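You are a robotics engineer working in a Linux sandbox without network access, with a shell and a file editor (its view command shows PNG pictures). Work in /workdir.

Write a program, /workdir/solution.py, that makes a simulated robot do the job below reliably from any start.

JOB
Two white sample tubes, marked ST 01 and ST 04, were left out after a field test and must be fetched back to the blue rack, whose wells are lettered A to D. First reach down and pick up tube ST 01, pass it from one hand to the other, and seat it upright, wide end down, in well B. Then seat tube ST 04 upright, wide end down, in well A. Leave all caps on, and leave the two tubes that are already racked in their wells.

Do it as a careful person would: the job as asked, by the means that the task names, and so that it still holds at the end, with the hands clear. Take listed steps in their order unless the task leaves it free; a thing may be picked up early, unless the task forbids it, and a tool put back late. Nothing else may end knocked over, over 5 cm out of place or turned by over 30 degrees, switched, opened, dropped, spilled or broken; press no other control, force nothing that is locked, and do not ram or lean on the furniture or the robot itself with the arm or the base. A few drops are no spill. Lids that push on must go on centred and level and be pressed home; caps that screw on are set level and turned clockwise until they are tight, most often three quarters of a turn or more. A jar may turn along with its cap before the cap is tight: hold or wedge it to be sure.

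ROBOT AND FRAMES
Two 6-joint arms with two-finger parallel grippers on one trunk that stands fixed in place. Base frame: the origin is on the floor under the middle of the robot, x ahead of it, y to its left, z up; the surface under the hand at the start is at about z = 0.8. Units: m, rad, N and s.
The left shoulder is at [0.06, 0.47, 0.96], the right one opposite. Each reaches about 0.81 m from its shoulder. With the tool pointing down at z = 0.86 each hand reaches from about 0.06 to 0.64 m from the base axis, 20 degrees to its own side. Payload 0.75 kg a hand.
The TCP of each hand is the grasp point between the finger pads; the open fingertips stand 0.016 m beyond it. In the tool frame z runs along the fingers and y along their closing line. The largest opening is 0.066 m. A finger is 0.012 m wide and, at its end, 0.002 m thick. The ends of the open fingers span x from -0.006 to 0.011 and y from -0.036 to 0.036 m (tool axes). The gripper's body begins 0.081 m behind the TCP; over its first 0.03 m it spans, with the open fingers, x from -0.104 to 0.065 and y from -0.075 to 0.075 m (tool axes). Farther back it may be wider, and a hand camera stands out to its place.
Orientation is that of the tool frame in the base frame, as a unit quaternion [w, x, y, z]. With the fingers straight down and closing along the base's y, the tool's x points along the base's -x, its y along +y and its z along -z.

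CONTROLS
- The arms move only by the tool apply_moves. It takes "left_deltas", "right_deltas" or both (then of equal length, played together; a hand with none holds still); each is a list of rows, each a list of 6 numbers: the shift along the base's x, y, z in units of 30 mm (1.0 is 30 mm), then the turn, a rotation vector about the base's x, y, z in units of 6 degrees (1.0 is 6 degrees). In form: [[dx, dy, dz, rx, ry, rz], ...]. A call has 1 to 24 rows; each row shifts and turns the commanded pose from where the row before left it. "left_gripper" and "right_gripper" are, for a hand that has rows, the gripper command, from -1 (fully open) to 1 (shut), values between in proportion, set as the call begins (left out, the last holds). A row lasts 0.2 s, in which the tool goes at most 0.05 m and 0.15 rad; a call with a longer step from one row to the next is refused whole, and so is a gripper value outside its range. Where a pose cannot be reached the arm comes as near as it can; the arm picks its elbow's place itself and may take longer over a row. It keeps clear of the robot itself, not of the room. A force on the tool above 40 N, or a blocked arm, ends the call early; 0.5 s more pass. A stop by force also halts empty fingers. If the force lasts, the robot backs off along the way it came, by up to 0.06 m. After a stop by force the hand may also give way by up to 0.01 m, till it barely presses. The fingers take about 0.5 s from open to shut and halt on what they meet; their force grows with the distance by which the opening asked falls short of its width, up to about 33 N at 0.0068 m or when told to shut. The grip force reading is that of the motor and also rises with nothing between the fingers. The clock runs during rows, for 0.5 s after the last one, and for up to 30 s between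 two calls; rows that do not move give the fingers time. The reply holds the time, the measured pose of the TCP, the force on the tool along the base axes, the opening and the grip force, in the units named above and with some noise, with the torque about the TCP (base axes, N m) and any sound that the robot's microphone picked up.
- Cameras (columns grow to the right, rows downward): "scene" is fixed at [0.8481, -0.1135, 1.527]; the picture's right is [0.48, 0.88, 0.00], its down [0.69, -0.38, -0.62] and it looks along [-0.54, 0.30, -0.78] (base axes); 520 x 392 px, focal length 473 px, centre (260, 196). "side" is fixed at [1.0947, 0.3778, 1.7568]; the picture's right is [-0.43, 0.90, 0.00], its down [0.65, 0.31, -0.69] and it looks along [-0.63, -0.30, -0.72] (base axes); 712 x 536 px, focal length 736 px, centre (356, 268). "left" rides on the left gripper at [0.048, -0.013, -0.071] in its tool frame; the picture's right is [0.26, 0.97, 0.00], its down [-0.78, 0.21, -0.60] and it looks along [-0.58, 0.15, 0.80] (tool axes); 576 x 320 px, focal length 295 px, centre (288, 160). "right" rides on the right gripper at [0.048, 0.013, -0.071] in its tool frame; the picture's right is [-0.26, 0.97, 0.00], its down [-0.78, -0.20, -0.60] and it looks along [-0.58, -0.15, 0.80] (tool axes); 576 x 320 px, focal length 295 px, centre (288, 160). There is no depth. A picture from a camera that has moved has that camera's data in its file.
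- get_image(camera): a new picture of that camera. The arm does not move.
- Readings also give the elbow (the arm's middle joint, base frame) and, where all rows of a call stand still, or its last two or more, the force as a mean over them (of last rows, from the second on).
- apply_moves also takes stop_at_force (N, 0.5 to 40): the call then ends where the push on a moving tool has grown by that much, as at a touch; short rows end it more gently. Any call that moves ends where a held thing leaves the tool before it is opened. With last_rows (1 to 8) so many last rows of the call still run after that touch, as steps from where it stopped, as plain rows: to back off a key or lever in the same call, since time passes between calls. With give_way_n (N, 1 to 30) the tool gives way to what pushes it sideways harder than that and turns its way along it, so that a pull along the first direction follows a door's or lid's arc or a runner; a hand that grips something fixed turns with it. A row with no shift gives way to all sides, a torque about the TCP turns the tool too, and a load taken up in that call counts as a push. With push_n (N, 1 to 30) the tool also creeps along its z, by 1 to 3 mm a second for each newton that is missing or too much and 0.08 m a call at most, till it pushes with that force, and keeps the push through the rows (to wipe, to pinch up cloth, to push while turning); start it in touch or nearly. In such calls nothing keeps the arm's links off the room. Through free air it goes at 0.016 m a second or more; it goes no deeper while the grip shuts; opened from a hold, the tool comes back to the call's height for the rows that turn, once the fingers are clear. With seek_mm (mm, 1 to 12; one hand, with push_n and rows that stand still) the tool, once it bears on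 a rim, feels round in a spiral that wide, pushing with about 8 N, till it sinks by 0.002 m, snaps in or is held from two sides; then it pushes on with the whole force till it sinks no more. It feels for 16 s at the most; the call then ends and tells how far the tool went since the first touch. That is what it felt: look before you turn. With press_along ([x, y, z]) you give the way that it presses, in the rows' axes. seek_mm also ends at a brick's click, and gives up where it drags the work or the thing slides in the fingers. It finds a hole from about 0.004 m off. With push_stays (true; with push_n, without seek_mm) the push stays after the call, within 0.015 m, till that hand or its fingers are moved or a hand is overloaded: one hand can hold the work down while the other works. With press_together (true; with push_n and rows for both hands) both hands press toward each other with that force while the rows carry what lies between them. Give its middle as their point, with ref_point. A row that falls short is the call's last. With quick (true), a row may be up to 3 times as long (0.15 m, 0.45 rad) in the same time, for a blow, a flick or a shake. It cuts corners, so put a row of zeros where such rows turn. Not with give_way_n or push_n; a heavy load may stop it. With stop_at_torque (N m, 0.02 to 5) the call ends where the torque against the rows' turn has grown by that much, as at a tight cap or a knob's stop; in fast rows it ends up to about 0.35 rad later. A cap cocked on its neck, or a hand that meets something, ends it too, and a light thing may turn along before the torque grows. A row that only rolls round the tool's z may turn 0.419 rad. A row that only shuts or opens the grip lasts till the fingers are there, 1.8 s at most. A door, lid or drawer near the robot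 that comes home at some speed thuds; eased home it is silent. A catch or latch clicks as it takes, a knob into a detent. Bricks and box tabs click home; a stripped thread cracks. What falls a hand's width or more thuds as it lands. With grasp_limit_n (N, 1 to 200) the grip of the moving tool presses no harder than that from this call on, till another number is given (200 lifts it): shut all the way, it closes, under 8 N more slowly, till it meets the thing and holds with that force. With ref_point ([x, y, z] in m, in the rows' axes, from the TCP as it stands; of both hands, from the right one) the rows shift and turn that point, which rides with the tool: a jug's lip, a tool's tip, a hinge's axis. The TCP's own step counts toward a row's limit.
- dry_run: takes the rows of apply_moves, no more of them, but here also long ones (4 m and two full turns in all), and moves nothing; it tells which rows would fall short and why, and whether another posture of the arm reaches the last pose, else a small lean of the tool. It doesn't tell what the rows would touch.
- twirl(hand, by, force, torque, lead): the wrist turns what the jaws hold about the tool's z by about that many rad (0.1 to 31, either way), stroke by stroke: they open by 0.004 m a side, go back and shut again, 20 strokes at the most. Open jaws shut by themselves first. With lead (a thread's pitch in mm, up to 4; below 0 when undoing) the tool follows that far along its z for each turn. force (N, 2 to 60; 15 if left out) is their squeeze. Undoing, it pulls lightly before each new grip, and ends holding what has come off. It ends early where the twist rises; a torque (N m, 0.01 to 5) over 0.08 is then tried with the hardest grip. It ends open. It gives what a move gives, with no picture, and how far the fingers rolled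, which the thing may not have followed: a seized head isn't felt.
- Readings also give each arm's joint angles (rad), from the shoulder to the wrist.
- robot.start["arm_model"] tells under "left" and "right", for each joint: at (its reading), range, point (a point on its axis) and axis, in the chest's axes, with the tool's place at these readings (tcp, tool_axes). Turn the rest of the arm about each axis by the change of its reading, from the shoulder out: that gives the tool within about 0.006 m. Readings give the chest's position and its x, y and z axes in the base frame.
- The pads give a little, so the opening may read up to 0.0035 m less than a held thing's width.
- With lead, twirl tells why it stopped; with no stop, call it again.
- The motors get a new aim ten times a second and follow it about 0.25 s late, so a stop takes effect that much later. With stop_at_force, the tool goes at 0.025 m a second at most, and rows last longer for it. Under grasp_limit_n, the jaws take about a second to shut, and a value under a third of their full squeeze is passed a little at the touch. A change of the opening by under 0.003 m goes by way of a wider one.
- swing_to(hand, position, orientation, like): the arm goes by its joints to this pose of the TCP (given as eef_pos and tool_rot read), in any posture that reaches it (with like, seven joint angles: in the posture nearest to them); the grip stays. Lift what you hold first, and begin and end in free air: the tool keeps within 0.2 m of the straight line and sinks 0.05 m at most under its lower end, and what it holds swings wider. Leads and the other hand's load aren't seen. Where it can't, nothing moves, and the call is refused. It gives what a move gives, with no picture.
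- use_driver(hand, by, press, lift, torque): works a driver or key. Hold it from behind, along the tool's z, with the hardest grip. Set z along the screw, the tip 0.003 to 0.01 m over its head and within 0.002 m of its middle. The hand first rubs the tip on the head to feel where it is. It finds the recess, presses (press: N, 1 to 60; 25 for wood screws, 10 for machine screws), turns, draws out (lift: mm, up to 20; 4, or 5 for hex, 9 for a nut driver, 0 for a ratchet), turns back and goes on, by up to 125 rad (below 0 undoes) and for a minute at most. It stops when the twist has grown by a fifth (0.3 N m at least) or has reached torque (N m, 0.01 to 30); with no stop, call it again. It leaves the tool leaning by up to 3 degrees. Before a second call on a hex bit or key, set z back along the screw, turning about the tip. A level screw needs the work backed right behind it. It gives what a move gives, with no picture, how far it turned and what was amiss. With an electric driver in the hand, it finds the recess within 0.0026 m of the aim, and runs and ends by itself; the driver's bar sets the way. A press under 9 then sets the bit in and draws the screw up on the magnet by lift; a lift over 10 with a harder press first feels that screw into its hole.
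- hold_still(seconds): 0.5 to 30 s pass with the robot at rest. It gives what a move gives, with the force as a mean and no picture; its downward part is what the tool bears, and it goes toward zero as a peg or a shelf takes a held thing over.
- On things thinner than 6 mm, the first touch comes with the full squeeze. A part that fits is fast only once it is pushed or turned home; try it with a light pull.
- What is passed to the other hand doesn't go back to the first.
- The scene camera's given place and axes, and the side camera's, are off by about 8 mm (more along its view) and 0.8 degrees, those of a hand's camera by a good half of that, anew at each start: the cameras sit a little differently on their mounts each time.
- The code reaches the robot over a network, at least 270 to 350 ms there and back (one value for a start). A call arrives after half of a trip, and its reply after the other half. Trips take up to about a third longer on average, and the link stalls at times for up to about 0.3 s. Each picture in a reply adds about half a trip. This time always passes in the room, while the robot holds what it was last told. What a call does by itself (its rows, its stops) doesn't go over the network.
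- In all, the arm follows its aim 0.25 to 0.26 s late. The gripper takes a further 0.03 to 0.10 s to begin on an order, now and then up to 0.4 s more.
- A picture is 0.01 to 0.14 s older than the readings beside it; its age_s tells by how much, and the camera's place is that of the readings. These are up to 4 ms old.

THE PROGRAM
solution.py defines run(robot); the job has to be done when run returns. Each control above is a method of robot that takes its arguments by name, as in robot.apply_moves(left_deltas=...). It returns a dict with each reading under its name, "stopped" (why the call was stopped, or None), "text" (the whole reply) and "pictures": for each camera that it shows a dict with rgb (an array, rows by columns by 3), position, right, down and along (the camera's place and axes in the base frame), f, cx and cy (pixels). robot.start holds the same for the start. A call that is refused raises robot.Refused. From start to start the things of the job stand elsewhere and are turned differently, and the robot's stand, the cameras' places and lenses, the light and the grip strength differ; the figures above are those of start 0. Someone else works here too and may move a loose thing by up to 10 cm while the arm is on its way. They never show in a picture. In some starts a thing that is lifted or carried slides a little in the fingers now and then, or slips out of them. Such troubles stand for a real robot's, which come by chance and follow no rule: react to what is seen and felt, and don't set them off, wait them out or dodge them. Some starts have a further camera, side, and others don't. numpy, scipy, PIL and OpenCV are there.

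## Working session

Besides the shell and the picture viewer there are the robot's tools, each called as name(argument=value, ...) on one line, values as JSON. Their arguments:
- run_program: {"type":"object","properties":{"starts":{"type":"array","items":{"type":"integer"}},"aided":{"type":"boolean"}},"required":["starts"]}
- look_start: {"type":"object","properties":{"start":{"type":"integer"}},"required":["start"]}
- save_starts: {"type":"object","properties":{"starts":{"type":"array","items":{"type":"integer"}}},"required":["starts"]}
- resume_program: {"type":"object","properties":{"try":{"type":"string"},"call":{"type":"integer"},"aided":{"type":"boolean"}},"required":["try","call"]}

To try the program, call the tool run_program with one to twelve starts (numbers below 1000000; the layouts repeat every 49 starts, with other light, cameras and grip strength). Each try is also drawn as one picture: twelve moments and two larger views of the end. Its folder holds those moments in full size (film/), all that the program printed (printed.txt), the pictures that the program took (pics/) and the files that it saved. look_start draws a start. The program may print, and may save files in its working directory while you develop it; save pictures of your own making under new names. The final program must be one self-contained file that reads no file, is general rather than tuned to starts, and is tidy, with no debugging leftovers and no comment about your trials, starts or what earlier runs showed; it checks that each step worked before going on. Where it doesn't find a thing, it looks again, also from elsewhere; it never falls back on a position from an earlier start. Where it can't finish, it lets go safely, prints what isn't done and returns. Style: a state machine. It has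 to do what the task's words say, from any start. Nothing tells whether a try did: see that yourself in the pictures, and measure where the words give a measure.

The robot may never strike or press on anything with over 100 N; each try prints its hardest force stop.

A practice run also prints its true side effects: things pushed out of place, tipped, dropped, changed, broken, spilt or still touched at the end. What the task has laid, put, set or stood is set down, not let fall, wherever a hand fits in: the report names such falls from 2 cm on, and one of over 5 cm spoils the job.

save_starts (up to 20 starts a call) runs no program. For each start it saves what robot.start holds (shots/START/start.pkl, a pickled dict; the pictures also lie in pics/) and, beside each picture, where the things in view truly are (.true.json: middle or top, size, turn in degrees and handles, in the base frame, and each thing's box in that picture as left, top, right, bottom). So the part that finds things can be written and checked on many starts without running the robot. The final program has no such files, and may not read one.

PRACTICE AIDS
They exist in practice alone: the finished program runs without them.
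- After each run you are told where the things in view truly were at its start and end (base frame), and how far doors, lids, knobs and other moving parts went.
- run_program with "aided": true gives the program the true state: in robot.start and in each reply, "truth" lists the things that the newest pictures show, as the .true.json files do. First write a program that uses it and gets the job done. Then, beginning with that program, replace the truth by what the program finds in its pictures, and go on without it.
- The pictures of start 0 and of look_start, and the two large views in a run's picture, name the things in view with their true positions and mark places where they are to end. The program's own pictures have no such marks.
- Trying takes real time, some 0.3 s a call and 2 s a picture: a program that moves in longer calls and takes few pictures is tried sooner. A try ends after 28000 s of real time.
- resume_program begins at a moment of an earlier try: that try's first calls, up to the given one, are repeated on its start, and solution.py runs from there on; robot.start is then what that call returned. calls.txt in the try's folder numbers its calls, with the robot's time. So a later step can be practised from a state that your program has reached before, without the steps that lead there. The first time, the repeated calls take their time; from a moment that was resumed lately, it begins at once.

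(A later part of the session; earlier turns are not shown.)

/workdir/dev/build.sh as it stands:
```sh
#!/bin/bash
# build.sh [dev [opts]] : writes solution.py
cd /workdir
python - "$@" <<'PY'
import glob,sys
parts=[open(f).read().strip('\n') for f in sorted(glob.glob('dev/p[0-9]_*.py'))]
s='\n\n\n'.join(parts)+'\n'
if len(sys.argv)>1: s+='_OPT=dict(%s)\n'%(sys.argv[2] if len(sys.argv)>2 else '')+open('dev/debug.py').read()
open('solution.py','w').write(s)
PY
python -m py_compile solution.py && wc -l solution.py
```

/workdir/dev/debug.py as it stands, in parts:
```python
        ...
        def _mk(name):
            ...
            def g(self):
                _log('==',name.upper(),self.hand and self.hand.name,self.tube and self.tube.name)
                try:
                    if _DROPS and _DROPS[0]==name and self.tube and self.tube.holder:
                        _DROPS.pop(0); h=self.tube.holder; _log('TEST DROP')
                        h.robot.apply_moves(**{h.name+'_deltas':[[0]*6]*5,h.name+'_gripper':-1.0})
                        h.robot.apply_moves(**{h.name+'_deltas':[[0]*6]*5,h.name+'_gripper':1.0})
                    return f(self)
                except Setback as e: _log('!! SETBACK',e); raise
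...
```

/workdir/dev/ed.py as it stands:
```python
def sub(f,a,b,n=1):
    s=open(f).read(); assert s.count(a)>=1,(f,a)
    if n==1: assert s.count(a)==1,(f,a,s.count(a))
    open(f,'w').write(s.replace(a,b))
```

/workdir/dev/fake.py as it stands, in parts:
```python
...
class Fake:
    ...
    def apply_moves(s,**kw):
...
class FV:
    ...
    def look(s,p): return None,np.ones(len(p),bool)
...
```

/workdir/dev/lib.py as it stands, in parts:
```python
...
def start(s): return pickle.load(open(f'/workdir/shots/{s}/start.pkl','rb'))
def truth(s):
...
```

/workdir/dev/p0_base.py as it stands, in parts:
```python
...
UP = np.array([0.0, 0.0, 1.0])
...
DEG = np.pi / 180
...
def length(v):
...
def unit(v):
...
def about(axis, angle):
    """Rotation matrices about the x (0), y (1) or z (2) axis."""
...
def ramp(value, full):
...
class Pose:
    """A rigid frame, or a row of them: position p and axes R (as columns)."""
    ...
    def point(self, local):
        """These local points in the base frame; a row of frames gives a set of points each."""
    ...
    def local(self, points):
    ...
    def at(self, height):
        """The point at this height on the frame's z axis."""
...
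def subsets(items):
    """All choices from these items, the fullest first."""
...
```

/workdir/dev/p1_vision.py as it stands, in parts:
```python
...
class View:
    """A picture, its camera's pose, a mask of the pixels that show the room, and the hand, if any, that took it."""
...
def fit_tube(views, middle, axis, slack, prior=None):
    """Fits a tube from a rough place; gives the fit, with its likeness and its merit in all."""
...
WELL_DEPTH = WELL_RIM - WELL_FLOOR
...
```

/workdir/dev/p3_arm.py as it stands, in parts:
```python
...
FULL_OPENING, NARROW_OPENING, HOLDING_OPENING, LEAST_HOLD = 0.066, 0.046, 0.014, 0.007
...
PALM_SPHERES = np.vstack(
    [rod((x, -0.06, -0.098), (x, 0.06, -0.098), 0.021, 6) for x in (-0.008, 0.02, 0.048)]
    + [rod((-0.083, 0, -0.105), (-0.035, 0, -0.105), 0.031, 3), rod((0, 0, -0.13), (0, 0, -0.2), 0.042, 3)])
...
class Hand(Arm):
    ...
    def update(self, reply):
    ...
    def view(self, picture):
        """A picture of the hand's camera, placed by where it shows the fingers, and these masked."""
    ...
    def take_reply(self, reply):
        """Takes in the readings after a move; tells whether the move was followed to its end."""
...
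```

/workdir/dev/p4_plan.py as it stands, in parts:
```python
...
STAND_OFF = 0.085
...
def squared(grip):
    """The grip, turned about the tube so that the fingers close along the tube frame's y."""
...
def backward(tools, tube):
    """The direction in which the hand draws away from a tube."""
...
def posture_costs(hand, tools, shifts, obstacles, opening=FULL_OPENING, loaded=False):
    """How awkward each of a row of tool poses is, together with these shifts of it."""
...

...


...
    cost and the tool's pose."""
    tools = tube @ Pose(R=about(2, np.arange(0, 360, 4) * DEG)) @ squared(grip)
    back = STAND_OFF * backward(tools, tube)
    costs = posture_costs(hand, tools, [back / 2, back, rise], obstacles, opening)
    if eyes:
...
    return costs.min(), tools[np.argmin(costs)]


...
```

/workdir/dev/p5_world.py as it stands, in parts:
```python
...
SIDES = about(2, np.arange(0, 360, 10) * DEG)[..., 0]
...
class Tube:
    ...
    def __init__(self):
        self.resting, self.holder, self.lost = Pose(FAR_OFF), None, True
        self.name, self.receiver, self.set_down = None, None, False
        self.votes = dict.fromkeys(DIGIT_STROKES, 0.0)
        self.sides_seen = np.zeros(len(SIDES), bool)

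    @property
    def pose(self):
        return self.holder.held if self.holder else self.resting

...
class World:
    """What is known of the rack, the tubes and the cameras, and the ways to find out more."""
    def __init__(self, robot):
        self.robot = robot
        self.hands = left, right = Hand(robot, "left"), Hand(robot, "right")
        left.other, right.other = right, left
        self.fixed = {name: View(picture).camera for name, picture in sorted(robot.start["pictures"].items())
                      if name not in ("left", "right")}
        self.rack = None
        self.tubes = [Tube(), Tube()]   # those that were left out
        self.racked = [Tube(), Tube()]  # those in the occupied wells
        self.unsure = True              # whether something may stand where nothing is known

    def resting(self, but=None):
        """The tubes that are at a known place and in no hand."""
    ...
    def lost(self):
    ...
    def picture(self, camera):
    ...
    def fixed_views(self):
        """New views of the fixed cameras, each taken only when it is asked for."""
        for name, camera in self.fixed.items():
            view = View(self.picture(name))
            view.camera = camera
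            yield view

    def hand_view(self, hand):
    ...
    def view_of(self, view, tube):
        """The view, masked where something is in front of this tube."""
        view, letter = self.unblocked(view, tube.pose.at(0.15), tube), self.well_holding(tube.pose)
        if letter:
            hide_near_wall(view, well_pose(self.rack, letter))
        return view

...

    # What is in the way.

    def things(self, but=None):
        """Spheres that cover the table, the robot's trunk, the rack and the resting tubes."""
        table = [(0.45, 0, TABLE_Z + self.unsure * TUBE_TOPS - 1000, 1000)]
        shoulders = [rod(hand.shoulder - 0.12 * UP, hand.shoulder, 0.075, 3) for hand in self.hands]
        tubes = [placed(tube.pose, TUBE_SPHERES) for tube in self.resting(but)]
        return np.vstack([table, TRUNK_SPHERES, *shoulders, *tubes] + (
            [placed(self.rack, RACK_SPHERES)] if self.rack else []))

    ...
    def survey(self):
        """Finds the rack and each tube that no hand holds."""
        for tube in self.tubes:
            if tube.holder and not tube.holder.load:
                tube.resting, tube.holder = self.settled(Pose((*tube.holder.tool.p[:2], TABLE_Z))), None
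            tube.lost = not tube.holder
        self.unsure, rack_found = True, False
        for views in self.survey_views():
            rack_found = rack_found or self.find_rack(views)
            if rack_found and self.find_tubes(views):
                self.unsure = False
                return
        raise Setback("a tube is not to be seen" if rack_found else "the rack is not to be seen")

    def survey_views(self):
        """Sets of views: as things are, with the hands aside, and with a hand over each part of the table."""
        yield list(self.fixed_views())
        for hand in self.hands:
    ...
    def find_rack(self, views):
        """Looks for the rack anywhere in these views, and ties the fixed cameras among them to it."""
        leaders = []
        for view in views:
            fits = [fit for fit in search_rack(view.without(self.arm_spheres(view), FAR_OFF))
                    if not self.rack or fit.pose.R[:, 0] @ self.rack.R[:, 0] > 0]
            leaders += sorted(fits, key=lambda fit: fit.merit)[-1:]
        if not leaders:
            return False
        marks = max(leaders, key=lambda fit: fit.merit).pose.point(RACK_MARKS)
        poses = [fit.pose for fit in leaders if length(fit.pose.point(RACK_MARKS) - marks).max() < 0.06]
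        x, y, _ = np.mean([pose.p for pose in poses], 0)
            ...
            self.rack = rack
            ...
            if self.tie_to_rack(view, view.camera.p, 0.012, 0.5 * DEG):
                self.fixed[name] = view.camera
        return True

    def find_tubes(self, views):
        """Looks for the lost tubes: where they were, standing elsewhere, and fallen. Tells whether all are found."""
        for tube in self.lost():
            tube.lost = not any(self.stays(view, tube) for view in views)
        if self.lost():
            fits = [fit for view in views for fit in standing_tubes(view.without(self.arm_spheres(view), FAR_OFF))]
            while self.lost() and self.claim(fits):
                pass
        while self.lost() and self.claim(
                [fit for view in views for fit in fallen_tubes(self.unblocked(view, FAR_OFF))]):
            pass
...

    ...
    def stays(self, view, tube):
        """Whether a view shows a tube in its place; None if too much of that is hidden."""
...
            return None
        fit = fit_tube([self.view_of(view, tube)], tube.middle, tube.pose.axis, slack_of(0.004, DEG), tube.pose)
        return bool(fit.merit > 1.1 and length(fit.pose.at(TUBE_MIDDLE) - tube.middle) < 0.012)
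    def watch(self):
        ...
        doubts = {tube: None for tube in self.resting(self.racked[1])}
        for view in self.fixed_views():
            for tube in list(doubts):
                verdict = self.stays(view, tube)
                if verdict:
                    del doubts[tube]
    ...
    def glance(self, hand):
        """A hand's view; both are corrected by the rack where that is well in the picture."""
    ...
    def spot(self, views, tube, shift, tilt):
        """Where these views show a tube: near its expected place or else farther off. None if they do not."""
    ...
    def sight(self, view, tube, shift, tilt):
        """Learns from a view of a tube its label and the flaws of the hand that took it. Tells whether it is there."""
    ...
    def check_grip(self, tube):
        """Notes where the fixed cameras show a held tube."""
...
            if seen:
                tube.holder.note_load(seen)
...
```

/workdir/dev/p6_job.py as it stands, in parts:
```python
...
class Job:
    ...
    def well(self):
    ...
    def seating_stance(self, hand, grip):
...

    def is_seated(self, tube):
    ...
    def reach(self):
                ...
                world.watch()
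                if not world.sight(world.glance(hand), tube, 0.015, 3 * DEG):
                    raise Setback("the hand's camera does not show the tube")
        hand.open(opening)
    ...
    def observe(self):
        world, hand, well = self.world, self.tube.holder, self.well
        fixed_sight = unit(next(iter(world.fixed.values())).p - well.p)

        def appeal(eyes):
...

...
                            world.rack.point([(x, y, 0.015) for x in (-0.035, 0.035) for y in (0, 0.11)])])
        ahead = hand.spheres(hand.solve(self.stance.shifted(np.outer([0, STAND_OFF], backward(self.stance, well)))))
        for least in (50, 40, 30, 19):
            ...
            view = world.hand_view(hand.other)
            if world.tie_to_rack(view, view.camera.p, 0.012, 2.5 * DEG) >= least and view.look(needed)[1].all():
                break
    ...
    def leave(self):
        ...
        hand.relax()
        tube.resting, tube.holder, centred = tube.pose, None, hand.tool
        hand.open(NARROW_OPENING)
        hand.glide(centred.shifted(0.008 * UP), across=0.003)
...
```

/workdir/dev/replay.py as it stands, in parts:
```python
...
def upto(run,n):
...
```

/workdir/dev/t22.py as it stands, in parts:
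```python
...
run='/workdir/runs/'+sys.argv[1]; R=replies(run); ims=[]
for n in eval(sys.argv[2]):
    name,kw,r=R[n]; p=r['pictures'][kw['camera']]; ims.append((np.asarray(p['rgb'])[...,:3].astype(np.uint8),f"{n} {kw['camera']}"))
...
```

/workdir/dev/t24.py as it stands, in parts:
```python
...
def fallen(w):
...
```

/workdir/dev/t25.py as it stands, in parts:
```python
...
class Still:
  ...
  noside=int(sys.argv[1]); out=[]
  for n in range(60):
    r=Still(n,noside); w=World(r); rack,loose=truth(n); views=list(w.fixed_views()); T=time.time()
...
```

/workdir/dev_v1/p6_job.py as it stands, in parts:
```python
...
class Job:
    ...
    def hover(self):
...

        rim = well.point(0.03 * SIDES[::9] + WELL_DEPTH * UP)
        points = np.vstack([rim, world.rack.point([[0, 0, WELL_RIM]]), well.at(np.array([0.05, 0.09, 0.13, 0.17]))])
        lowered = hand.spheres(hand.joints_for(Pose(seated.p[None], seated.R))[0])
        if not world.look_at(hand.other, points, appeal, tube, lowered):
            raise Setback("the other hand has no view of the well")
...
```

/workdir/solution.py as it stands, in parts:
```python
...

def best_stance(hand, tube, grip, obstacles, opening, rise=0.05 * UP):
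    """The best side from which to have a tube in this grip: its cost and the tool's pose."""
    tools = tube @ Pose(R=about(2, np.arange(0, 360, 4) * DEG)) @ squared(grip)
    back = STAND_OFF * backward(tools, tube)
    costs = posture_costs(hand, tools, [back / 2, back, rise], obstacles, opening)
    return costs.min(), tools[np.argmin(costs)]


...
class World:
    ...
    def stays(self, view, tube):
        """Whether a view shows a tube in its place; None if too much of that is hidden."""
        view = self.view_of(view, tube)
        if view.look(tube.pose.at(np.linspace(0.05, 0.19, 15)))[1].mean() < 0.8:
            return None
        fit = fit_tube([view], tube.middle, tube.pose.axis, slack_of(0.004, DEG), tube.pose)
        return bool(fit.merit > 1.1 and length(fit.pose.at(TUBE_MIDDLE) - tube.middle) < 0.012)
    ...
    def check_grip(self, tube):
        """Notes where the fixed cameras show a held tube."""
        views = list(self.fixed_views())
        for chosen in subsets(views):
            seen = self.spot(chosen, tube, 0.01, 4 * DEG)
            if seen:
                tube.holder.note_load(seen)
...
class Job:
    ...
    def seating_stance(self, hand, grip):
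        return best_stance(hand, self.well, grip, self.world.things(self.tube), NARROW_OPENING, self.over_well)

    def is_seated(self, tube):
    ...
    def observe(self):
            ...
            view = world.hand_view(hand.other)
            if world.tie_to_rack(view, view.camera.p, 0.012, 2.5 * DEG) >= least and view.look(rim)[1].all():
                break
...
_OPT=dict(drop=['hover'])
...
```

```bash
cd /workdir/dev; python - <<'E'
from ed import sub
sub('p4_plan.py','''def best_stance(hand, tube, grip, obstacles, opening, rise=0.05 * UP):
    """The best side from which to have a tube in this grip: its cost and the tool's pose."""
    tools = tube @ Pose(R=about(2, np.arange(0, 360, 4) * DEG)) @ squared(grip)
    back = STAND_OFF * backward(tools, tube)
    costs = posture_costs(hand, tools, [back / 2, back, rise], obstacles, opening)
    return costs.min(), tools[np.argmin(costs)]
''','''def hidden_share(tools, tube, eye):
    """For a row of tool poses: how much of a tube the gripper's body hides from this eye."""
    points = tube.at(np.linspace(0.03, 0.19, 5))
    sights = points + np.multiply.outer(np.linspace(0.05, 0.25, 9), unit(eye - points))
    gaps = cdist(tools.local(sights.reshape(-1, 3)).reshape(-1, 3), PALM_SPHERES[:, :3]) - PALM_SPHERES[:, 3]
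    return ramp(0.02 - gaps.min(1).reshape(-1, *sights.shape[:2]).min(1), 0.02).mean(1)


def best_stance(hand, tube, grip, obstacles, opening, rise=0.05 * UP, eyes=()):
    """The best side from which to have a tube in this grip, in sight of one of these eyes: its
    cost and the tool's pose."""
    tools = tube @ Pose(R=about(2, np.arange(0, 360, 4) * DEG)) @ squared(grip)
    back = STAND_OFF * backward(tools, tube)
    costs = posture_costs(hand, tools, [back / 2, back, rise], obstacles, opening)
    if eyes:
        shares = [hidden_share(tools, tube, eye) for eye in eyes]
        costs += 1.5 * np.min(shares, 0) + 0.3 * np.mean(shares, 0)
    return costs.min(), tools[np.argmin(costs)]
''')
sub('p6_job.py','''        return best_stance(hand, self.well, grip, self.world.things(self.tube), NARROW_OPENING, self.over_well)
''','''        return best_stance(hand, self.well, grip, self.world.things(self.tube), NARROW_OPENING, self.over_well,
                           [camera.p for camera in self.world.fixed.values()])
''')
sub('p5_world.py','''        view = self.view_of(view, tube)
        if view.look(tube.pose.at(np.linspace(0.05, 0.19, 15)))[1].mean() < 0.8:
            return None
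        fit = fit_tube([view], tube.middle,''','''        if self.share_in_sight(view, tube) < 0.8:
            return None
        fit = fit_tube([self.view_of(view, tube)], tube.middle,''')
sub('p5_world.py','''    # What is in the way.
''','''    def share_in_sight(self, view, tube):
        return self.view_of(view, tube).look(tube.pose.at(np.linspace(0.05, 0.19, 15)))[1].mean()

    # What is in the way.
''')
sub('p5_world.py','''        views = list(self.fixed_views())
        for chosen in subsets(views):
            seen = self.spot(chosen, tube, 0.01, 4 * DEG)
''','''        views = [view for view in self.fixed_views() if self.share_in_sight(view, tube) > 0.45]
        for chosen, shift in itertools.product(subsets(views), (0.01, np.array([0.006, 0.006, 0.025]))):
            seen = self.spot(chosen, tube, shift, 4 * DEG)
''')
sub('p6_job.py','''        rim = well.point(0.03 * SIDES[::9] + WELL_DEPTH * UP)
        points = np.vstack([rim, well.at(np.array([0.05, 0.11, 0.14, 0.17])),
                            world.rack.point([(x, y, 0.015) for x in (-0.035, 0.035) for y in (0, 0.11)])])
''','''        needed = well.point(np.vstack([0.03 * SIDES[::9] + WELL_DEPTH * UP, 0.018 * SIDES[::9] + 0.11 * UP]))
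        points = np.vstack([needed, well.at(np.array([0.05, 0.14, 0.17])),
                            world.rack.point([(x, y, 0.015) for x in (-0.035, 0.035) for y in (0, 0.11)])])
''')
sub('p6_job.py','>= least and view.look(rim)[1].all():','>= least and view.look(needed)[1].all():')
E
grep -n "fit_tube(\[self.view_of" p5_world.py | awk '{print length($0)}'; sed -n 1,200p fake.py
```

```text
116
# kinematic stand-in: no pictures, perfect perception; checks planning
import os; os.environ['OMP_NUM_THREADS']='1'; os.environ['OPENBLAS_NUM_THREADS']='1'
from lib import *
class Fake:
    class Refused(Exception): pass
    def __init__(s,n):
        s.start=start(n); s.arm={h:Arm(h,s.start) for h in('left','right')}; s.q={h:np.delete(s.start[h+'_joint angles'],2) for h in s.arm}; s.w={h:.066 for h in s.arm}; s.rows=0; s.maxdq=0
    def swing_to(s,hand,position,orientation,like):
        s.q[hand]=np.delete(like,2); s.rows+=8; return s.apply_moves()
    def apply_moves(s,**kw):
        r={'stopped':None,'text':''}
        for h,a in s.arm.items():
            if h+'_gripper' in kw: s.w[h]=max(.014,(1-kw[h+'_gripper'])*.033)
            t=a.tool_at(s.q[h])
            for row in kw.get(h+'_deltas',[]):
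                st=np.array(row)*np.repeat([.03,6*DEG],3); assert length(st[:3])<.05 and length(st[3:])<.15,st
                t=t.nudged(st,t.p); q=a.solve(Pose(t.p[None],t.R),s.q[h])[0]; s.rows+=1
                if not np.isfinite(q).all(): q=a.refine(s.q[h],t,UP)
                s.maxdq=max(s.maxdq,np.abs(q-s.q[h]).max()); s.q[h]=q
            t=a.tool_at(s.q[h]); x,y,z,w=Rotation.from_matrix(t.R).as_quat()
            r.update({h+'_eef_pos':t.p,h+'_tool_rot':[w,x,y,z],h+'_joint angles':np.insert(s.q[h],2,0),h+'_width':s.w[h]})
        return r
class FV:
    camera=Pose()
    def look(s,p): return None,np.ones(len(p),bool)
def lying(x,y,yaw): return tube_pose(np.array([x,y,TABLE_Z+.014]),np.array([np.cos(yaw),np.sin(yaw),-.052]))
def trial(n,change=None,fail=()):
    Hand.shoulder_lead=lambda *a:0
    Hand.touch_down=lambda h: h.glide(h.tool.shifted((TABLE_Z-h.held.p[2])*UP))
    f=Fake(n); j=Job(f); w=j.world; w.rack,loose=truth(n); fail=list(fail)
    for t,(p,_),nm in zip(w.tubes,loose,ORDERS): t.resting=Pose(p); t.name=nm; t.lost=False
    note=change(w) if change else ''
    for t,l in zip(w.racked,'CD'): t.resting=well_pose(w.rack,l); t.lost=False
    out=[]; cnt=[0]; w.unsure=False
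    def watch(): cnt[0]+=1
    w.survey=lambda:None; w.watch=watch; w.hand_view=w.glance=lambda h:FV(); w.check_grip=lambda t:None
    def sight(v,t,s,_):
        if s==.003 and fail and fail[0]=='grasp'+'H'*bool(t.holder): fail.pop(0); raise Setback('test')
        return True
    def meas(t,o,s,_):
        if fail and fail[0]=='in' and t.holder and t.pose.p[2]<.83: fail.pop(0); raise Setback('test')
        return t.pose
    w.tie_to_rack=lambda *a:99; near=[9,9]; up=Hand.update; ap=f.apply_moves
    def ap2(**kw):
        q0=dict(f.q); r=ap(**kw)
        for h in w.hands:
            if h.name+'_deltas' in kw:
                for t in w.resting(j.tube):
                    k=int(bool(w.well_holding(t.pose))); near[k]=min(near[k],h.clearance(np.linspace(q0[h.name],f.q[h.name],6),placed(t.pose,TUBE_SPHERES)).min())
        return r
    f.apply_moves=ap2
    w.sight=sight; w.measure_at_rack=meas
    g=j.grasp
    def grasp():
        r=g(); h=j.hand; s=squared(h.load.inverse()); out.append('%s h%.0f p%.0f q3 %.0f q4 %.0f c%.0f z%.2f'%(h.name[0],s.p[2]*1000,np.arcsin(-s.R[2,2])/DEG,*(h.joints[3:5]/DEG),1000*h.gaps(h.joints[None],w.obstacles(h,j.tube),None,False).min(),h.tool.p[2])); return r
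    j.grasp=grasp; rl=j.release
    def release():
        h=j.tube.holder; o=h.other; e=(o.tool@o.mount).p-j.well.p
        out.append('S q3 %.0f q4 %.0f c%.0f st%.2f obs az%.0f el%.0f d%.2f'%(*(h.joints[3:5]/DEG),1000*h.gaps(h.joints[None],w.things(),.04,False).min(),h.stretch(h.tool),np.arctan2(e[1],e[0])/DEG,np.arcsin(unit(e)[2])/DEG,length(e))); return rl()
    j.release=release
    import io; buf=io.StringIO(); T=time.time()
    with contextlib.redirect_stdout(buf): j.run()
    L=buf.getvalue().strip().split('\n'); L=[l for l in dict.fromkeys(L) if not l.startswith('Both') and not l.endswith('test')]
    print(n,note,'%.0fs rows %d w%d dq %.2f fs%d near %.0f %.0f'%(time.time()-T,f.rows,cnt[0],f.maxdq,j.fresh_starts,near[0]*1000,near[1]*1000),' | '.join(out),L or '',flush=True)
if __name__=='__main__':
    for n in eval(sys.argv[1]): trial(n)
```

```bash
cd /workdir/dev; python - <<'E'
from ed import sub
sub('p5_world.py','''        self.fixed = {name: View(picture).camera for name, picture in sorted(robot.start["pictures"].items())
''','''        self.fixed = {name: View(picture) for name, picture in sorted(robot.start["pictures"].items())
''')
sub('p5_world.py','''        for name, camera in self.fixed.items():
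            view = View(self.picture(name))
            view.camera = camera
            yield view
''','''        for name, earlier in self.fixed.items():
            view = View(self.picture(name))
            view.camera = earlier.camera
            yield view

    def eyes_on(self, well):
        """The places of the fixed cameras that have this well, and a tube in it, in their pictures."""
        return [view.camera.p for view in self.fixed.values() if view.look(well.at(np.array([0, 0.15])))[1].all()]
''')
sub('p5_world.py','self.fixed[name] = view.camera','self.fixed[name] = view')
sub('p6_job.py','[camera.p for camera in self.world.fixed.values()])','self.world.eyes_on(self.well))')
sub('p6_job.py','''        fixed_sight = unit(next(iter(world.fixed.values())).p - well.p)
''','''        fixed_sight = [*world.eyes_on(well), well.at(1)][0] - well.p
''')
sub('t25.py','for n in range(60):','for n in eval(sys.argv[2]):')
sub('debug.py','''                        h.robot.apply_moves(**{h.name+'_deltas':[[0]*6]*5,h.name+'_gripper':-1.0})
                        h.robot.apply_moves(**{h.name+'_deltas':[[0]*6]*5,h.name+'_gripper':1.0})
''','''                        if _OPT.get('slide'):
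                            h.robot.apply_moves(**{h.name+'_deltas':[[0]*6]*5,h.name+'_gripper':-1.0})
                        else:
                            b=backward(h.tool,Pose())*.03/.03; s=np.cross(b,UP)*np.random.default_rng(_S['n']).choice([-.4,.4])
                            h.robot.apply_moves(**{h.name+'_deltas':[[*(b+s),0,0,0]]*3+[[0,0,1,0,0,0]]*6+[[0]*6]*5+[[*(-b-s),0,0,0]]*3,h.name+'_gripper':-1.0})
                            r=h.robot.apply_moves(**{h.name+'_deltas':[[0]*6]*5,h.name+'_gripper':1.0}); h.update(r); h.aim=h.joints; h.aim_known=False; h.take_reply(r)
                        h.robot.apply_moves(**{h.name+'_deltas':[[0]*6]*5,h.name+'_gripper':1.0})
''')
E
grep -n "\.fixed\b" p*.py debug.py t24.py fake.py replay.py | cut -c1-150
(python fake.py 'list(range(0,49,3))+[45,100,5000]' > f0.txt 2>&1 &  python t25.py 1 "[100, 101, 102, 1000, 1001, 1002, 5000, 5001, 12345, 23456, 99999, 100000, 100001, 250000, 500000, 500001, 777777, 900000, 999998, 999999]"; wait); cut -c1-330 f0.txt | tail -8;  grep -c "fs0" f0.txt
```

```text
p5_world.py:49:        self.fixed = {name: View(picture) for name, picture in sorted(robot.start["pictures"].items())
p5_world.py:78:        for name, earlier in self.fixed.items():
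p5_world.py:85:        return [view.camera.p for view in self.fixed.values() if view.look(well.at(np.array([0, 0.15])))[1].all()]
p5_world.py:234:        for name, view in zip(self.fixed, views):
p5_world.py:236:                self.fixed[name] = view
102 1 off [ 5. -4.] yaw -0.8 [5, 6] fp [np.float64(1.37)] fallen []
23456 1 off [-44.  -6.] yaw 0.0 [2, 3] fp [] fallen []
stay 79 [[1.04, 3.41, 999999.0], [1.57, 1.58, 250000.0], [1.58, 1.27, 1002.0], [1.6, 1.12, 100.0], [1.61, 0.57, 999998.0], [1.66, 1.43, 5000.0]] [[1.9, 4.0, 100000.0], [1.9, 3.7, 100000.0], [1.0, 3.4, 999999.0], [1.9, 2.8, 500000.0], [1.8, 2.5, 5001.0], [1.9, 2.4, 12345.0]] moved 120 [[0.99, 0.03], [0.88, 0.03], [0.84, 0.06], [0.84, 0.03], [0.81, 0.03], [0.74, 0.04], [0.71, 0.04], [0.69, 0.05]]
36  6s rows 677 w31 dq 0.11 fs0 near 57 21 l h157 p22 q3 -1 q4 -19 c126 z0.96 | r h91 p22 q3 -94 q4 -54 c22 z0.96 | S q3 -75 q4 69 c23 st0.54 obs az91 el36 d0.37 | l h126 p29 q3 8 q4 -18 c111 z0.93 | S q3 66 q4 42 c37 st0.55 obs az-149 el47 d0.29 
39  8s rows 729 w33 dq 0.11 fs0 near 65 21 l h157 p22 q3 6 q4 -17 c124 z0.96 | r h91 p22 q3 77 q4 67 c22 z0.98 | S q3 -75 q4 69 c23 st0.54 obs az92 el37 d0.34 | l h127 p22 q3 -55 q4 103 c98 z0.93 | S q3 78 q4 47 c38 st0.55 obs az-142 el44 d0.31 
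42  6s rows 659 w24 dq 0.09 fs0 near 67 18 l h157 p22 q3 0 q4 -23 c91 z0.96 | r h92 p8 q3 -5 q4 -23 c33 z0.99 | S q3 79 q4 -54 c21 st0.55 obs az102 el45 d0.35 | l h127 p22 q3 53 q4 105 c98 z0.93 | S q3 79 q4 44 c35 st0.55 obs az-149 el46 d0.29 
45  8s rows 745 w36 dq 0.10 fs0 near 54 20 l h157 p22 q3 69 q4 84 c113 z0.96 | r h91 p15 q3 -91 q4 -67 c28 z0.95 | S q3 -86 q4 63 c23 st0.55 obs az88 el37 d0.38 | l h127 p22 q3 63 q4 -44 c98 z0.93 | S q3 76 q4 59 c40 st0.55 obs az-145 el46 d0.31 
48  6s rows 651 w26 dq 0.09 fs0 near 53 21 l h157 p22 q3 -7 q4 -19 c128 z0.96 | r h91 p22 q3 -87 q4 -40 c22 z1.02 | S q3 -75 q4 69 c23 st0.54 obs az108 el41 d0.36 | l h126 p29 q3 50 q4 100 c111 z0.93 | S q3 66 q4 42 c37 st0.55 obs az-151 el44 d0.31 
45  7s rows 749 w31 dq 0.10 fs0 near 55 20 l h157 p22 q3 69 q4 84 c113 z0.96 | r h91 p15 q3 -79 q4 -45 c28 z0.97 | S q3 -86 q4 63 c23 st0.55 obs az90 el35 d0.36 | l h127 p22 q3 63 q4 -44 c98 z0.93 | S q3 76 q4 59 c40 st0.55 obs az-154 el45 d0.30 
100  8s rows 659 w32 dq 0.11 fs0 near 43 19 l h157 p15 q3 -29 q4 -30 c67 z0.96 | r h91 p22 q3 -10 q4 -19 c24 z0.95 | S q3 -87 q4 52 c22 st0.50 obs az99 el37 d0.36 | l h127 p22 q3 2 q4 -22 c96 z0.93 | S q3 78 q4 47 c38 st0.55 obs az-152 el46 d0.31 
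5000  8s rows 767 w31 dq 0.11 fs0 near 43 19 l h157 p15 q3 -29 q4 -30 c67 z0.96 | r h91 p15 q3 -70 q4 -52 c28 z0.95 | S q3 84 q4 -56 c22 st0.49 obs az99 el34 d0.37 | l h127 p22 q3 2 q4 -22 c96 z0.93 | S q3 78 q4 47 c38 st0.55 obs az-166 el49 d0.28 
20
```

```bash
cd /workdir/dev; python - <<'E'
from ed import sub
sub('p5_world.py','''        self.sides_seen = np.zeros(len(SIDES), bool)

''','''        self.sides_seen = np.zeros(len(SIDES), bool)
        self.unclear_to = []  # the fixed cameras that cannot make it out where it is
        self.misses = 0       # how often in a row a close look has not shown it

''')
sub('p5_world.py','''                self.unsure = False
                return
        raise''','''                self.unsure = False
                for tube in self.resting():
                    tube.unclear_to = [name for name, view in zip(self.fixed, views) if self.stays(view, tube) is False]
                return
        for tube in self.tubes:
            tube.misses = 0
        raise''')
sub('p5_world.py','''        """Looks for the lost tubes: where they were, standing elsewhere, and fallen. Tells whether all are found."""
''','''        """Looks for the lost tubes: where they were, standing elsewhere, and fallen. Tells whether all are found.

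        Where the fixed cameras have twice led a hand to no tube, only close looks count.
        """
        if any(tube.misses > 1 for tube in self.lost()):
            for tube in self.lost():
                tube.lost = tube.misses > 1 or not any(self.stays(view, tube) for view in views)
            views = [view for view in views if view.hand]
''')
sub('p5_world.py','''        for view in self.fixed_views():
            for tube in list(doubts):
                verdict = self.stays(view, tube)
''','''        for name, view in zip(self.fixed, self.fixed_views()):
            for tube in [tube for tube in doubts if name not in tube.unclear_to]:
                verdict = self.stays(view, tube)
''')
sub('p6_job.py','''                if not world.sight(world.glance(hand), tube, 0.015, 3 * DEG):
                    raise''','''                tube.misses = 0 if world.sight(world.glance(hand), tube, 0.015, 3 * DEG) else tube.misses + 1
                if tube.misses:
                    raise''')
sub('p6_job.py','''        tube.resting, tube.holder, centred = tube.pose, None, hand.tool
''','''        tube.resting, tube.holder, tube.unclear_to, centred = tube.pose, None, [], hand.tool
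''')
E
cat > t28.py <<'E'
from t25 import *
out=[]
for n in sorted(int(d) for d in os.listdir('../shots'))[int(sys.argv[1])::2]:
    row=[n]
    for noside in (1,0):
        r=Still(n,noside); w=World(r); rack,loose=truth(n); views=list(w.fixed_views()); w.find_rack(views)
        row+=list((w.rack.p-rack.p)[:2]*1000)
    out.append(row)
o=np.array(out); print(np.round(np.sqrt((o[:,1:]**2).mean(0)),1)); print(np.round(o[np.argsort(-length(o[:,1:3]))[:5]]).astype(int).tolist(),np.round(o[np.argsort(-length(o[:,3:]))[:3]]).astype(int).tolist())
E
python t28.py 0 & python t28.py 1; wait; ./build.sh dev 'noside=1'
```

```text
[9.8 9.9 6.4 7. ]
[[12345, 26, 14, 20, 8], [34, -2, 27, -3, 17], [16, 18, 16, 11, 11], [18, -21, -10, -12, -7], [8, 18, -11, 10, -7]] [[12345, 26, 14, 20, 8], [1001, -9, 16, -9, 16], [34, -2, 27, -3, 17]]
[10.9  7.1  6.1  4.4]
[[23456, -44, -6, -20, -4], [15, 2, -28, 1, -12], [23, 18, 6, 16, 7], [35, -18, 0, -5, -1], [37, 16, 1, 10, 0]] [[23456, -44, -6, -20, -4], [23, 18, 6, 16, 7], [15, 2, -28, 1, -12]]
2042 solution.py
```

run_program(starts=[23456,999999,5000,102], aided=true)

```text
start 23456: the program ran to its end; ended at 282 s after 186 calls; force stops 0; side effects: none; picture: runs/017_start23456/film.png
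truly, at the start (base frame, m): sample tube middle [0.547, 0.328, 0.895], turned 107.0 degrees; rack well B top [0.584, -0.082, 0.808], turned -90.0 degrees; sample tube middle [0.455, 0.124, 0.895], turned -165.0 degrees; rack well A top [0.584, -0.016, 0.808], turned -90.0 degrees; tube cap middle [0.547, 0.328, 0.986], turned 107.0 degrees; tube cap middle [0.455, 0.124, 0.986], turned -165.0 degrees; tube cap middle [0.584, -0.148, 0.995], turned -80.0 degrees; tube cap middle [0.584, -0.214, 0.995], turned -105.0 degrees; sample tube middle [0.584, -0.148, 0.903], turned -80.0 degrees; crust crumb middle [0.569, 0.237, 0.804], turned -37.0 degrees; crust crumb middle [0.555, 0.209, 0.804], turned -71.0 degrees; blue tube rack middle [0.58, -0.115, 0.819], turned -90.0 degrees; sample tube middle [0.584, -0.214, 0.903], turned -105.0 degrees; crust crumb middle [0.604, 0.321, 0.804], turned 0.0 degrees; crust crumb middle [0.607, 0.365, 0.804], turned -38.0 degrees; crust crumb middle [0.614, 0.212, 0.803], turned 82.0 degrees
truly, at the end (base frame, m): sample tube middle [0.583, -0.081, 0.903], turned -60.0 degrees; rack well B top [0.584, -0.082, 0.808], turned -90.0 degrees; sample tube middle [0.584, -0.017, 0.903], turned 165.0 degrees; rack well A top [0.584, -0.016, 0.808], turned -90.0 degrees; tube cap middle [0.584, -0.214, 0.995], turned -105.0 degrees; tube cap middle [0.584, -0.148, 0.995], turned -80.0 degrees; sample tube middle [0.584, -0.214, 0.903], turned -105.0 degrees; tube cap middle [0.583, -0.081, 0.995], turned -60.0 degrees; sample tube middle [0.584, -0.148, 0.903], turned -80.0 degrees; crust crumb middle [0.607, 0.365, 0.804], turned -38.0 degrees; crust crumb middle [0.604, 0.321, 0.804], turned 0.0 degrees; crust crumb middle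 [0.569, 0.237, 0.804], turned -37.0 degrees; crust crumb middle [0.555, 0.209, 0.804], turned -71.0 degrees; grey rock core middle [0.595, -0.551, 0.809], turned -90.0 degrees; brown rock core middle [0.595, -0.591, 0.809], turned -90.0 degrees
truly, parts that move: tester power switch turns from 0 (shut) to 18 (open) degrees: -0 at the start, -0 to -0 on the way, -0 at the end
Both tubes are seated in their wells.

start 999999: the program ran to its end; ended at 520 s after 290 calls; force stops 0; side effects: none; picture: runs/017_start999999/film.png
truly, at the start (base frame, m): sample tube middle [0.616, 0.197, 0.895], turned -58.0 degrees; rack well B top [0.534, -0.082, 0.808], turned -90.0 degrees; sample tube middle [0.449, 0.069, 0.895], turned 141.0 degrees; rack well A top [0.534, -0.016, 0.808], turned -90.0 degrees; tube cap middle [0.534, -0.148, 0.995], turned -80.0 degrees; tube cap middle [0.534, -0.214, 0.995], turned -105.0 degrees; tube cap middle [0.449, 0.069, 0.986], turned 141.0 degrees; sample tube middle [0.534, -0.148, 0.903], turned -80.0 degrees; sample tube middle [0.534, -0.214, 0.903], turned -105.0 degrees; blue tube rack middle [0.53, -0.115, 0.819], turned -90.0 degrees; gravel stone middle [0.487, 0.776, 0.805], turned 44.0 degrees; gravel stone middle [0.497, 0.79, 0.803], turned -33.0 degrees; pebble middle [0.496, 0.813, 0.804], turned -47.0 degrees; gravel stone middle [0.493, 0.839, 0.805], turned -20.0 degrees; gravel stone middle [0.486, 0.866, 0.804], turned 48.0 degrees; pebble middle [0.517, 0.793, 0.804], turned -64.0 degrees
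truly, at the end (base frame, m): sample tube middle [0.535, -0.079, 0.903], turned 156.0 degrees; rack well B top [0.534, -0.082, 0.808], turned -90.0 degrees; sample tube middle [0.533, -0.016, 0.903], turned 101.0 degrees; rack well A top [0.534, -0.016, 0.808], turned -90.0 degrees; tube cap middle [0.534, -0.214, 0.995], turned -105.0 degrees; tube cap middle [0.535, -0.151, 0.995], turned -78.0 degrees; sample tube middle [0.534, -0.214, 0.903], turned -105.0 degrees; tube cap middle [0.535, -0.079, 0.995], turned 156.0 degrees; crust crumb middle [0.554, 0.321, 0.804], turned 0.0 degrees; sample tube middle [0.535, -0.151, 0.903], turned -78.0 degrees; crust crumb middle [0.519, 0.237, 0.804], turned -37.0 degrees; crust crumb middle [0.505, 0.209, 0.804], turned -71.0 degrees; grey rock core middle [0.545, -0.551, 0.809], turned -90.0 degrees; crust crumb middle [0.584, 0.248, 0.804], turned 28.0 degrees; crust crumb middle [0.564, 0.212, 0.803], turned 82.0 degrees; brown rock core middle [0.545, -0.591, 0.809], turned -90.0 degrees
truly, parts that move: tester power switch turns from 0 (shut) to 18 (open) degrees: -0 at the start, -0 to -0 on the way, -0 at the end; green test button slides from 0 (shut) to 4 (open) mm: -0 at the start, -0 to -0 on the way, -0 at the end
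Could not bring the tube over its well: something is no longer in its place
Could not line the tube up with its well: the tube cannot be made out at the rack
Could not line the tube up with its well: the tube cannot be made out at the rack
Could not line the tube up with its well: the tube cannot be made out at the rack
Both tubes are seated in their wells.

start 5000: the program ran to its end; ended at 304 s after 195 calls; force stops 0; side effects: none; picture: runs/017_start5000/film.png
truly, at the start (base frame, m): sample tube middle [0.539, 0.145, 0.895], turned 32.0 degrees; rack well B top [0.534, -0.082, 0.808], turned -90.0 degrees; sample tube middle [0.466, 0.069, 0.895], turned -77.0 degrees; rack well A top [0.534, -0.016, 0.808], turned -90.0 degrees; tube cap middle [0.534, -0.148, 0.995], turned -80.0 degrees; tube cap middle [0.464, 0.069, 0.987], turned -77.0 degrees; tube cap middle [0.534, -0.214, 0.995], turned -105.0 degrees; sample tube middle [0.534, -0.148, 0.903], turned -80.0 degrees; sample tube middle [0.534, -0.214, 0.903], turned -105.0 degrees; blue tube rack middle [0.53, -0.115, 0.819], turned -90.0 degrees; gravel stone middle [0.487, 0.776, 0.805], turned 44.0 degrees; gravel stone middle [0.497, 0.79, 0.803], turned -33.0 degrees; pebble middle [0.496, 0.813, 0.804], turned -47.0 degrees; gravel stone middle [0.493, 0.839, 0.805], turned -20.0 degrees; crust crumb middle [0.519, 0.706, 0.803], turned -22.0 degrees; pebble middle [0.517, 0.793, 0.804], turned -64.0 degrees
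truly, at the end (base frame, m): sample tube middle [0.535, -0.081, 0.903], turned -115.0 degrees; rack well B top [0.534, -0.082, 0.808], turned -90.0 degrees; sample tube middle [0.532, -0.018, 0.903], turned -113.0 degrees; rack well A top [0.534, -0.016, 0.808], turned -90.0 degrees; tube cap middle [0.534, -0.214, 0.995], turned -105.0 degrees; tube cap middle [0.534, -0.148, 0.995], turned -80.0 degrees; sample tube middle [0.534, -0.214, 0.903], turned -105.0 degrees; tube cap middle [0.535, -0.081, 0.995], turned -115.0 degrees; sample tube middle [0.534, -0.148, 0.903], turned -80.0 degrees; grey rock core middle [0.545, -0.551, 0.809], turned -90.0 degrees; crust crumb middle [0.584, 0.248, 0.804], turned 28.0 degrees; brown rock core middle [0.545, -0.591, 0.809], turned -90.0 degrees; white core tray middle [0.545, -0.59, 0.806], turned -90.0 degrees; tube cap middle [0.532, -0.018, 0.995], turned -113.0 degrees; cream rock core middle [0.545, -0.631, 0.809], turned -90.0 degrees
truly, parts that move: tester lid turns from 0 (shut) to 100 (open) degrees: -0 at the start, -0 to -0 on the way, -0 at the end
Both tubes are seated in their wells.

start 102: the program ran to its end; ended at 301 s after 188 calls; force stops 0; side effects: none; picture: runs/017_start102/film.png
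truly, at the start (base frame, m): sample tube middle [0.524, 0.271, 0.895], turned -168.0 degrees; rack well B top [0.534, -0.082, 0.808], turned -90.0 degrees; sample tube middle [0.292, 0.188, 0.895], turned 36.0 degrees; rack well A top [0.534, -0.016, 0.808], turned -90.0 degrees; tube cap middle [0.292, 0.188, 0.986], turned 36.0 degrees; tube cap middle [0.524, 0.271, 0.986], turned -168.0 degrees; tube cap middle [0.534, -0.148, 0.995], turned -80.0 degrees; tube cap middle [0.534, -0.214, 0.995], turned -105.0 degrees; crust crumb middle [0.519, 0.237, 0.804], turned -37.0 degrees; crust crumb middle [0.505, 0.209, 0.804], turned -71.0 degrees; crust crumb middle [0.554, 0.321, 0.804], turned 0.0 degrees; sample tube middle [0.534, -0.148, 0.903], turned -80.0 degrees; crust crumb middle [0.557, 0.365, 0.804], turned -38.0 degrees; crust crumb middle [0.564, 0.212, 0.803], turned 82.0 degrees; crust crumb middle [0.584, 0.248, 0.804], turned 28.0 degrees; sample tube middle [0.534, -0.214, 0.903], turned -105.0 degrees
truly, at the end (base frame, m): sample tube middle [0.536, -0.082, 0.903], turned 30.0 degrees; rack well B top [0.534, -0.082, 0.808], turned -90.0 degrees; sample tube middle [0.533, -0.019, 0.903], turned -114.0 degrees; rack well A top [0.534, -0.016, 0.808], turned -90.0 degrees; tube cap middle [0.534, -0.214, 0.995], turned -105.0 degrees; tube cap middle [0.534, -0.148, 0.995], turned -80.0 degrees; sample tube middle [0.534, -0.214, 0.903], turned -105.0 degrees; crust crumb middle [0.557, 0.365, 0.804], turned -38.0 degrees; tube cap middle [0.536, -0.082, 0.995], turned 30.0 degrees; crust crumb middle [0.554, 0.321, 0.804], turned 0.0 degrees; crust crumb middle [0.573, 0.44, 0.803], turned -72.0 degrees; crust crumb middle [0.519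, 0.237, 0.804], turned -37.0 degrees; sample tube middle [0.534, -0.148, 0.903], turned -80.0 degrees; crust crumb middle [0.505, 0.209, 0.804], turned -71.0 degrees; grey rock core middle [0.545, -0.551, 0.809], turned -90.0 degrees; crust crumb middle [0.566, 0.543, 0.804], turned -83.0 degrees
truly, parts that move: tester power switch turns from 0 (shut) to 18 (open) degrees: -0 at the start, -0 to -0 on the way, -0 at the end
Both tubes are seated in their wells.
```

```bash
cd /workdir; python dev/dig.py 017 | cut -c1-260; grep -E "==|SETB|track|measure|truth new|rack (left|right)|stays" runs/017_start999999/log.txt | awk '/== LET_GO/{f=1} f' | awk '/== RELEASE/{exit} 1' | cut -c1-150 | grep -v "truth new" | head -90
```

```text
17_start102 300.7s real 721 cpu 35 pics 80 align [3, 3] err max 4.1 grips 134 16 134 |
_start23456 280.9s real 694 cpu 38 pics 76 align [3, 3] err max 2.6 grips 137 164 139 |
7_start5000 303.2s real 742 cpu 36 pics 83 align [3, 3] err max 2.0 grips 138 16 138 | SURV:TILT#1[0.466, 0.069, 0.895]1
start999999 519.1s real 1294 cpu 67 pics 127 align [0, 0, 0, 3, 3] err max 3.2 grips 136 16 145 | PRES:trk12F PRES:trk13F PRES:trk14F PRES:trk15F HOVE:moved#79 HOVE: #79 !! SETBACK something is no longer in its place ALIG:trk21l ALIG:trk22l ALIG: #104 !! SETBA
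 100.5 #67 == LET_GO right ST 01
 107.0 #71   track 19 F ('like 0.54 23/33', [-3.5, 1.7, 5.0], [-2.8, -0.1, -0.1])
 107.0 #71 == HOVER right ST 01
 118.9 #79   stays False ST 04 [0.454 0.082 0.8  ] cam [ 0.43 -0.22  1.73]
 118.9 #79 !! SETBACK something is no longer in its place
 118.9 #79 == DRAW_BACK right ST 01
 125.4 #81 == SURVEY right ST 01
 125.4 #82   stays None ST 04 [0.454 0.082 0.8  ] cam [ 0.43 -0.22  1.72]
 143.5 #91   stays None None [ 0.535 -0.202  0.808] cam [ 0.43 -0.22  1.72]
 143.5 #91   stays None None [ 0.534 -0.268  0.808] cam [ 0.43 -0.22  1.72]
 143.5 #91 == CHOOSE right ST 01
 143.5 #91 == HOVER right ST 01
 153.1 #94   track 20 F ('like 0.56 28/38', [0.6, -5.0, -2.7], [1.9, -2.3, -0.1])
 153.1 #95   stays None None [ 0.535 -0.202  0.808] cam [ 0.43 -0.22  1.72]
 156.8 #97   stays None ST 04 [0.454 0.082 0.8  ] cam [ 0.43 -0.22  1.72]
 156.8 #97   stays None None [ 0.535 -0.202  0.808] cam [ 0.43 -0.22  1.72]
 159.7 #98 == OBSERVE right ST 01
 164.6 #100   stays None None [ 0.535 -0.202  0.808] cam [ 0.43 -0.22  1.72]
 167.4 #102   rack left (89, 109, [6.9, 66.4, -1.7])
 167.4 #102 == ALIGN right ST 01
 167.4 #103   rack left (71, 83, [-0.1, 0.3, 0.1])
 167.4 #104   track 21 l None
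 167.4 #104   track 22 l None
 167.4 #104 !! SETBACK the tube cannot be made out at the rack
 167.4 #104 == DRAW_BACK right ST 01
 177.7 #106 == SURVEY right ST 01
 177.7 #107   stays None ST 04 [0.454 0.082 0.8  ] cam [ 0.43 -0.22  1.72]
 194.0 #111   stays False None [ 0.537 -0.137  0.808] cam [ 0.43 -0.22  1.72]
 194.0 #111   stays None None [ 0.535 -0.203  0.808] cam [ 0.43 -0.22  1.72]
 194.0 #111 == CHOOSE right ST 01
 194.0 #111 == HOVER right ST 01
 205.1 #115   track 23 F ('like 0.71 29/38', [0.3, 0.2, -1.7], [1.7, -0.7, -0.0])
 214.0 #120 == OBSERVE right ST 01
 220.7 #124   rack left None
 226.6 #129   rack left None
 230.2 #132   rack left None
 235.1 #135   rack left None
 235.1 #135 == ALIGN right ST 01
 235.1 #136   rack left None
 235.1 #137   track 24 lF None
 235.1 #137   track 25 lF None
 235.1 #137 !! SETBACK the tube cannot be made out at the rack
 235.1 #137 == DRAW_BACK right ST 01
 246.0 #139 == SURVEY right ST 01
 246.0 #140   stays None ST 04 [0.454 0.082 0.8  ] cam [ 0.43 -0.22  1.72]
 265.1 #145   stays False None [ 0.537 -0.137  0.808] cam [ 0.43 -0.22  1.72]
 265.1 #145   stays None None [ 0.535 -0.203  0.808] cam [ 0.43 -0.22  1.72]
 265.1 #145 == CHOOSE right ST 01
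 265.1 #145 == HOVER right ST 01
 276.3 #149   track 26 F ('like 0.69 31/38', [3.1, 2.4, -1.9], [1.4, -0.4, -0.0])
 276.3 #150   stays None ST 04 [0.454 0.082 0.8  ] cam [ 0.43 -0.22  1.72]
 282.3 #154   stays None ST 04 [0.454 0.082 0.8  ] cam [ 0.43 -0.22  1.72]
 284.9 #155 == OBSERVE right ST 01
 290.4 #157   rack left (60, 102, [5.3, -7.8, -4.9])
 290.4 #157 == ALIGN right ST 01
 290.4 #158   rack left None
 290.4 #159   track 27 lF None
 290.4 #159   track 28 lF None
 290.4 #159 !! SETBACK the tube cannot be made out at the rack
 290.4 #159 == DRAW_BACK right ST 01
 301.4 #161 == SURVEY right ST 01
 301.4 #162   stays None ST 04 [0.454 0.082 0.8  ] cam [ 0.44 -0.22  1.72]
 320.1 #167   stays False None [ 0.537 -0.137  0.808] cam [ 0.44 -0.22  1.72]
 320.1 #167   stays None None [ 0.535 -0.203  0.808] cam [ 0.44 -0.22  1.72]
 320.1 #167 == CHOOSE right ST 01
 320.1 #167 == HOVER right ST 01
 331.1 #171   track 29 F ('like 0.69 28/38', [0.1, -0.9, 3.1], [1.1, -0.3, -0.0])
 334.3 #173   stays None ST 04 [0.454 0.082 0.8  ] cam [ 0.44 -0.22  1.72]
 337.3 #175   stays None ST 04 [0.454 0.082 0.8  ] cam [ 0.44 -0.22  1.72]
 340.1 #177   stays None ST 04 [0.454 0.082 0.8  ] cam [ 0.44 -0.22  1.72]
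 342.8 #178 == OBSERVE right ST 01
 349.9 #182   rack left None
 355.0 #185   rack left (54, 67, [0.2, -52.6, 1.2])
 355.0 #185 == ALIGN right ST 01
 355.0 #186   rack left (78, 94, [-0.0, -0.7, -0.5])
 355.0 #187   track 30 lF ('like 0.55 61/69', [-1.0, 3.4, -0.2], [1.4, -0.0, -0.0])
 355.0 #187   measure foot [-6.3, 14.4, 67.1] c [-2.4, 15.1, 67.0] tilt [2.3, 0.4] TRUE c [-3.0, 16.0, 67.0] tilt 2 ft [0.874, 1.066]
 359.4 #189   rack left (63, 80, [-0.0, -0.1, 0.2])
 359.4 #190   track 31 lF ('like 0.50 57/69', [-1.2, 0.9, -0.2], [0.2, 0.3, -0.0])
 359.4 #190   measure foot [-1.6, 1.6, 50.8] c [-0.9, 2.3, 50.7] tilt [0.4, 0.4] TRUE c [-2.0, 3.0, 51.0] tilt 0 ft [0.859, 1.049]
 364.6 #193   rack left (62, 78, [0.1, 0.9, -0.5])
 364.6 #194   track 32 lF ('like 0.40 58/69', [0.4, 0.5, 0.0], [0.3, -0.1, 0.0])
 364.6 #194   measure foot [0.1, 0.7, 35.3] c [-0.0, 0.5, 35.3] tilt [-0.1, -0.1] TRUE c [-1.0, 1.0, 35.0] tilt 1 ft [0.843, 1.034]
 364.6 #194 == LOWER right ST 01
 369.8 #197   rack left (50, 62, [0.2, 0.4, 0.3])
 369.8 #198   track 33 lF ('like 0.51 43/49', [-1.4, -1.0, -0.2], [-0.4, 0.6, -0.0])
 369.8 #198   measure foot [-0.7, -3.6, 21.1] c [-0.7, -1.9, 21.1] tilt [0.0, 1.0] TRUE c [-1.0, 1.0, 21.0] tilt 1 ft [0.829, 1.02]
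 374.2 #200   rack left (52, 68, [0.0, -0.3, 0.1])
 374.2 #201   track 34 lF ('like 0.37 35/43', [-0.3, 0.1, 0.2], [-0.1, 0.2, -0.0])
 374.2 #201   measure foot [0.3, -1.0, 0.1] c [-0.3, -0.2, 0.1] tilt [-0.4, 0.4] TRUE c [0.0, 3.0, 1.0] tilt 1 ft [0.808, 0.999]
```

```bash
cd /workdir/dev; cat replay.py; cat > t29.py <<'E'
from replay import *
j=upto('../runs/017_start999999',82)
E
grep -n "#82\|#91" ../runs/017_start999999/log.txt | cut -c1-220 | head
```

```text
# feeds recorded replies to the present code; stops at call N
import os; os.environ['OMP_NUM_THREADS']='1'
from rep import *
class Stop(BaseException): pass
class Replay:
    class Refused(Exception): pass
    def __init__(s,run,stop): s.R=replies('/workdir/runs/'+run); s.start=s.R[0]; s.n=0; s.stop=stop
    def __getattr__(s,name):
        def call(**kw):
            if s.n>=s.stop: raise Stop
            s.n+=1; nm,k,r=s.R[s.n]
            assert nm==name and k.get('camera')==kw.get('camera'),(s.n,nm,name,k.get('camera'),kw.get('camera'))
            return r
        return call
def upto(run,n):
    r=Replay(run,n); j=Job(r)
    try: j.run()
    except Stop: pass
    return j,r
115: 125.4 #82   truth new [([0.489, -0.036, 1.14], 8)]
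116: 125.4 #82   rack F (21, 33, [-0.5, -0.1, 6.7])
117: 125.4 #82   stays None ST 04 [0.454 0.082 0.8  ] cam [ 0.43 -0.22  1.72]
118: 125.4 #82   route left 2 cpu 0.0 q [15.6, -27.6, 108.0, -0.9, 67.1, 0.8] p [0.373 0.399 1.13 ]
122: 143.5 #91   truth new [([0.363, -0.39, 1.137], 41)]
123: 143.5 #91   stays None None [ 0.535 -0.202  0.808] cam [ 0.43 -0.22  1.72]
124: 143.5 #91   stays None None [ 0.534 -0.268  0.808] cam [ 0.43 -0.22  1.72]
125: 143.5 #91   stock [ 0.536 -0.169  0.8  ] [('ST 01', [0.31, -0.397, 1.066], [0.6, 0.17, 0.78]), ('ST 04', [0.454, 0.082, 0.8], [0.0, 0.0, 1.0])] [([0.449, 0.069, 0.895], 0)]
126: 143.5 #91 == CHOOSE right ST 01
127: 143.5 #91 == HOVER right ST 01
```

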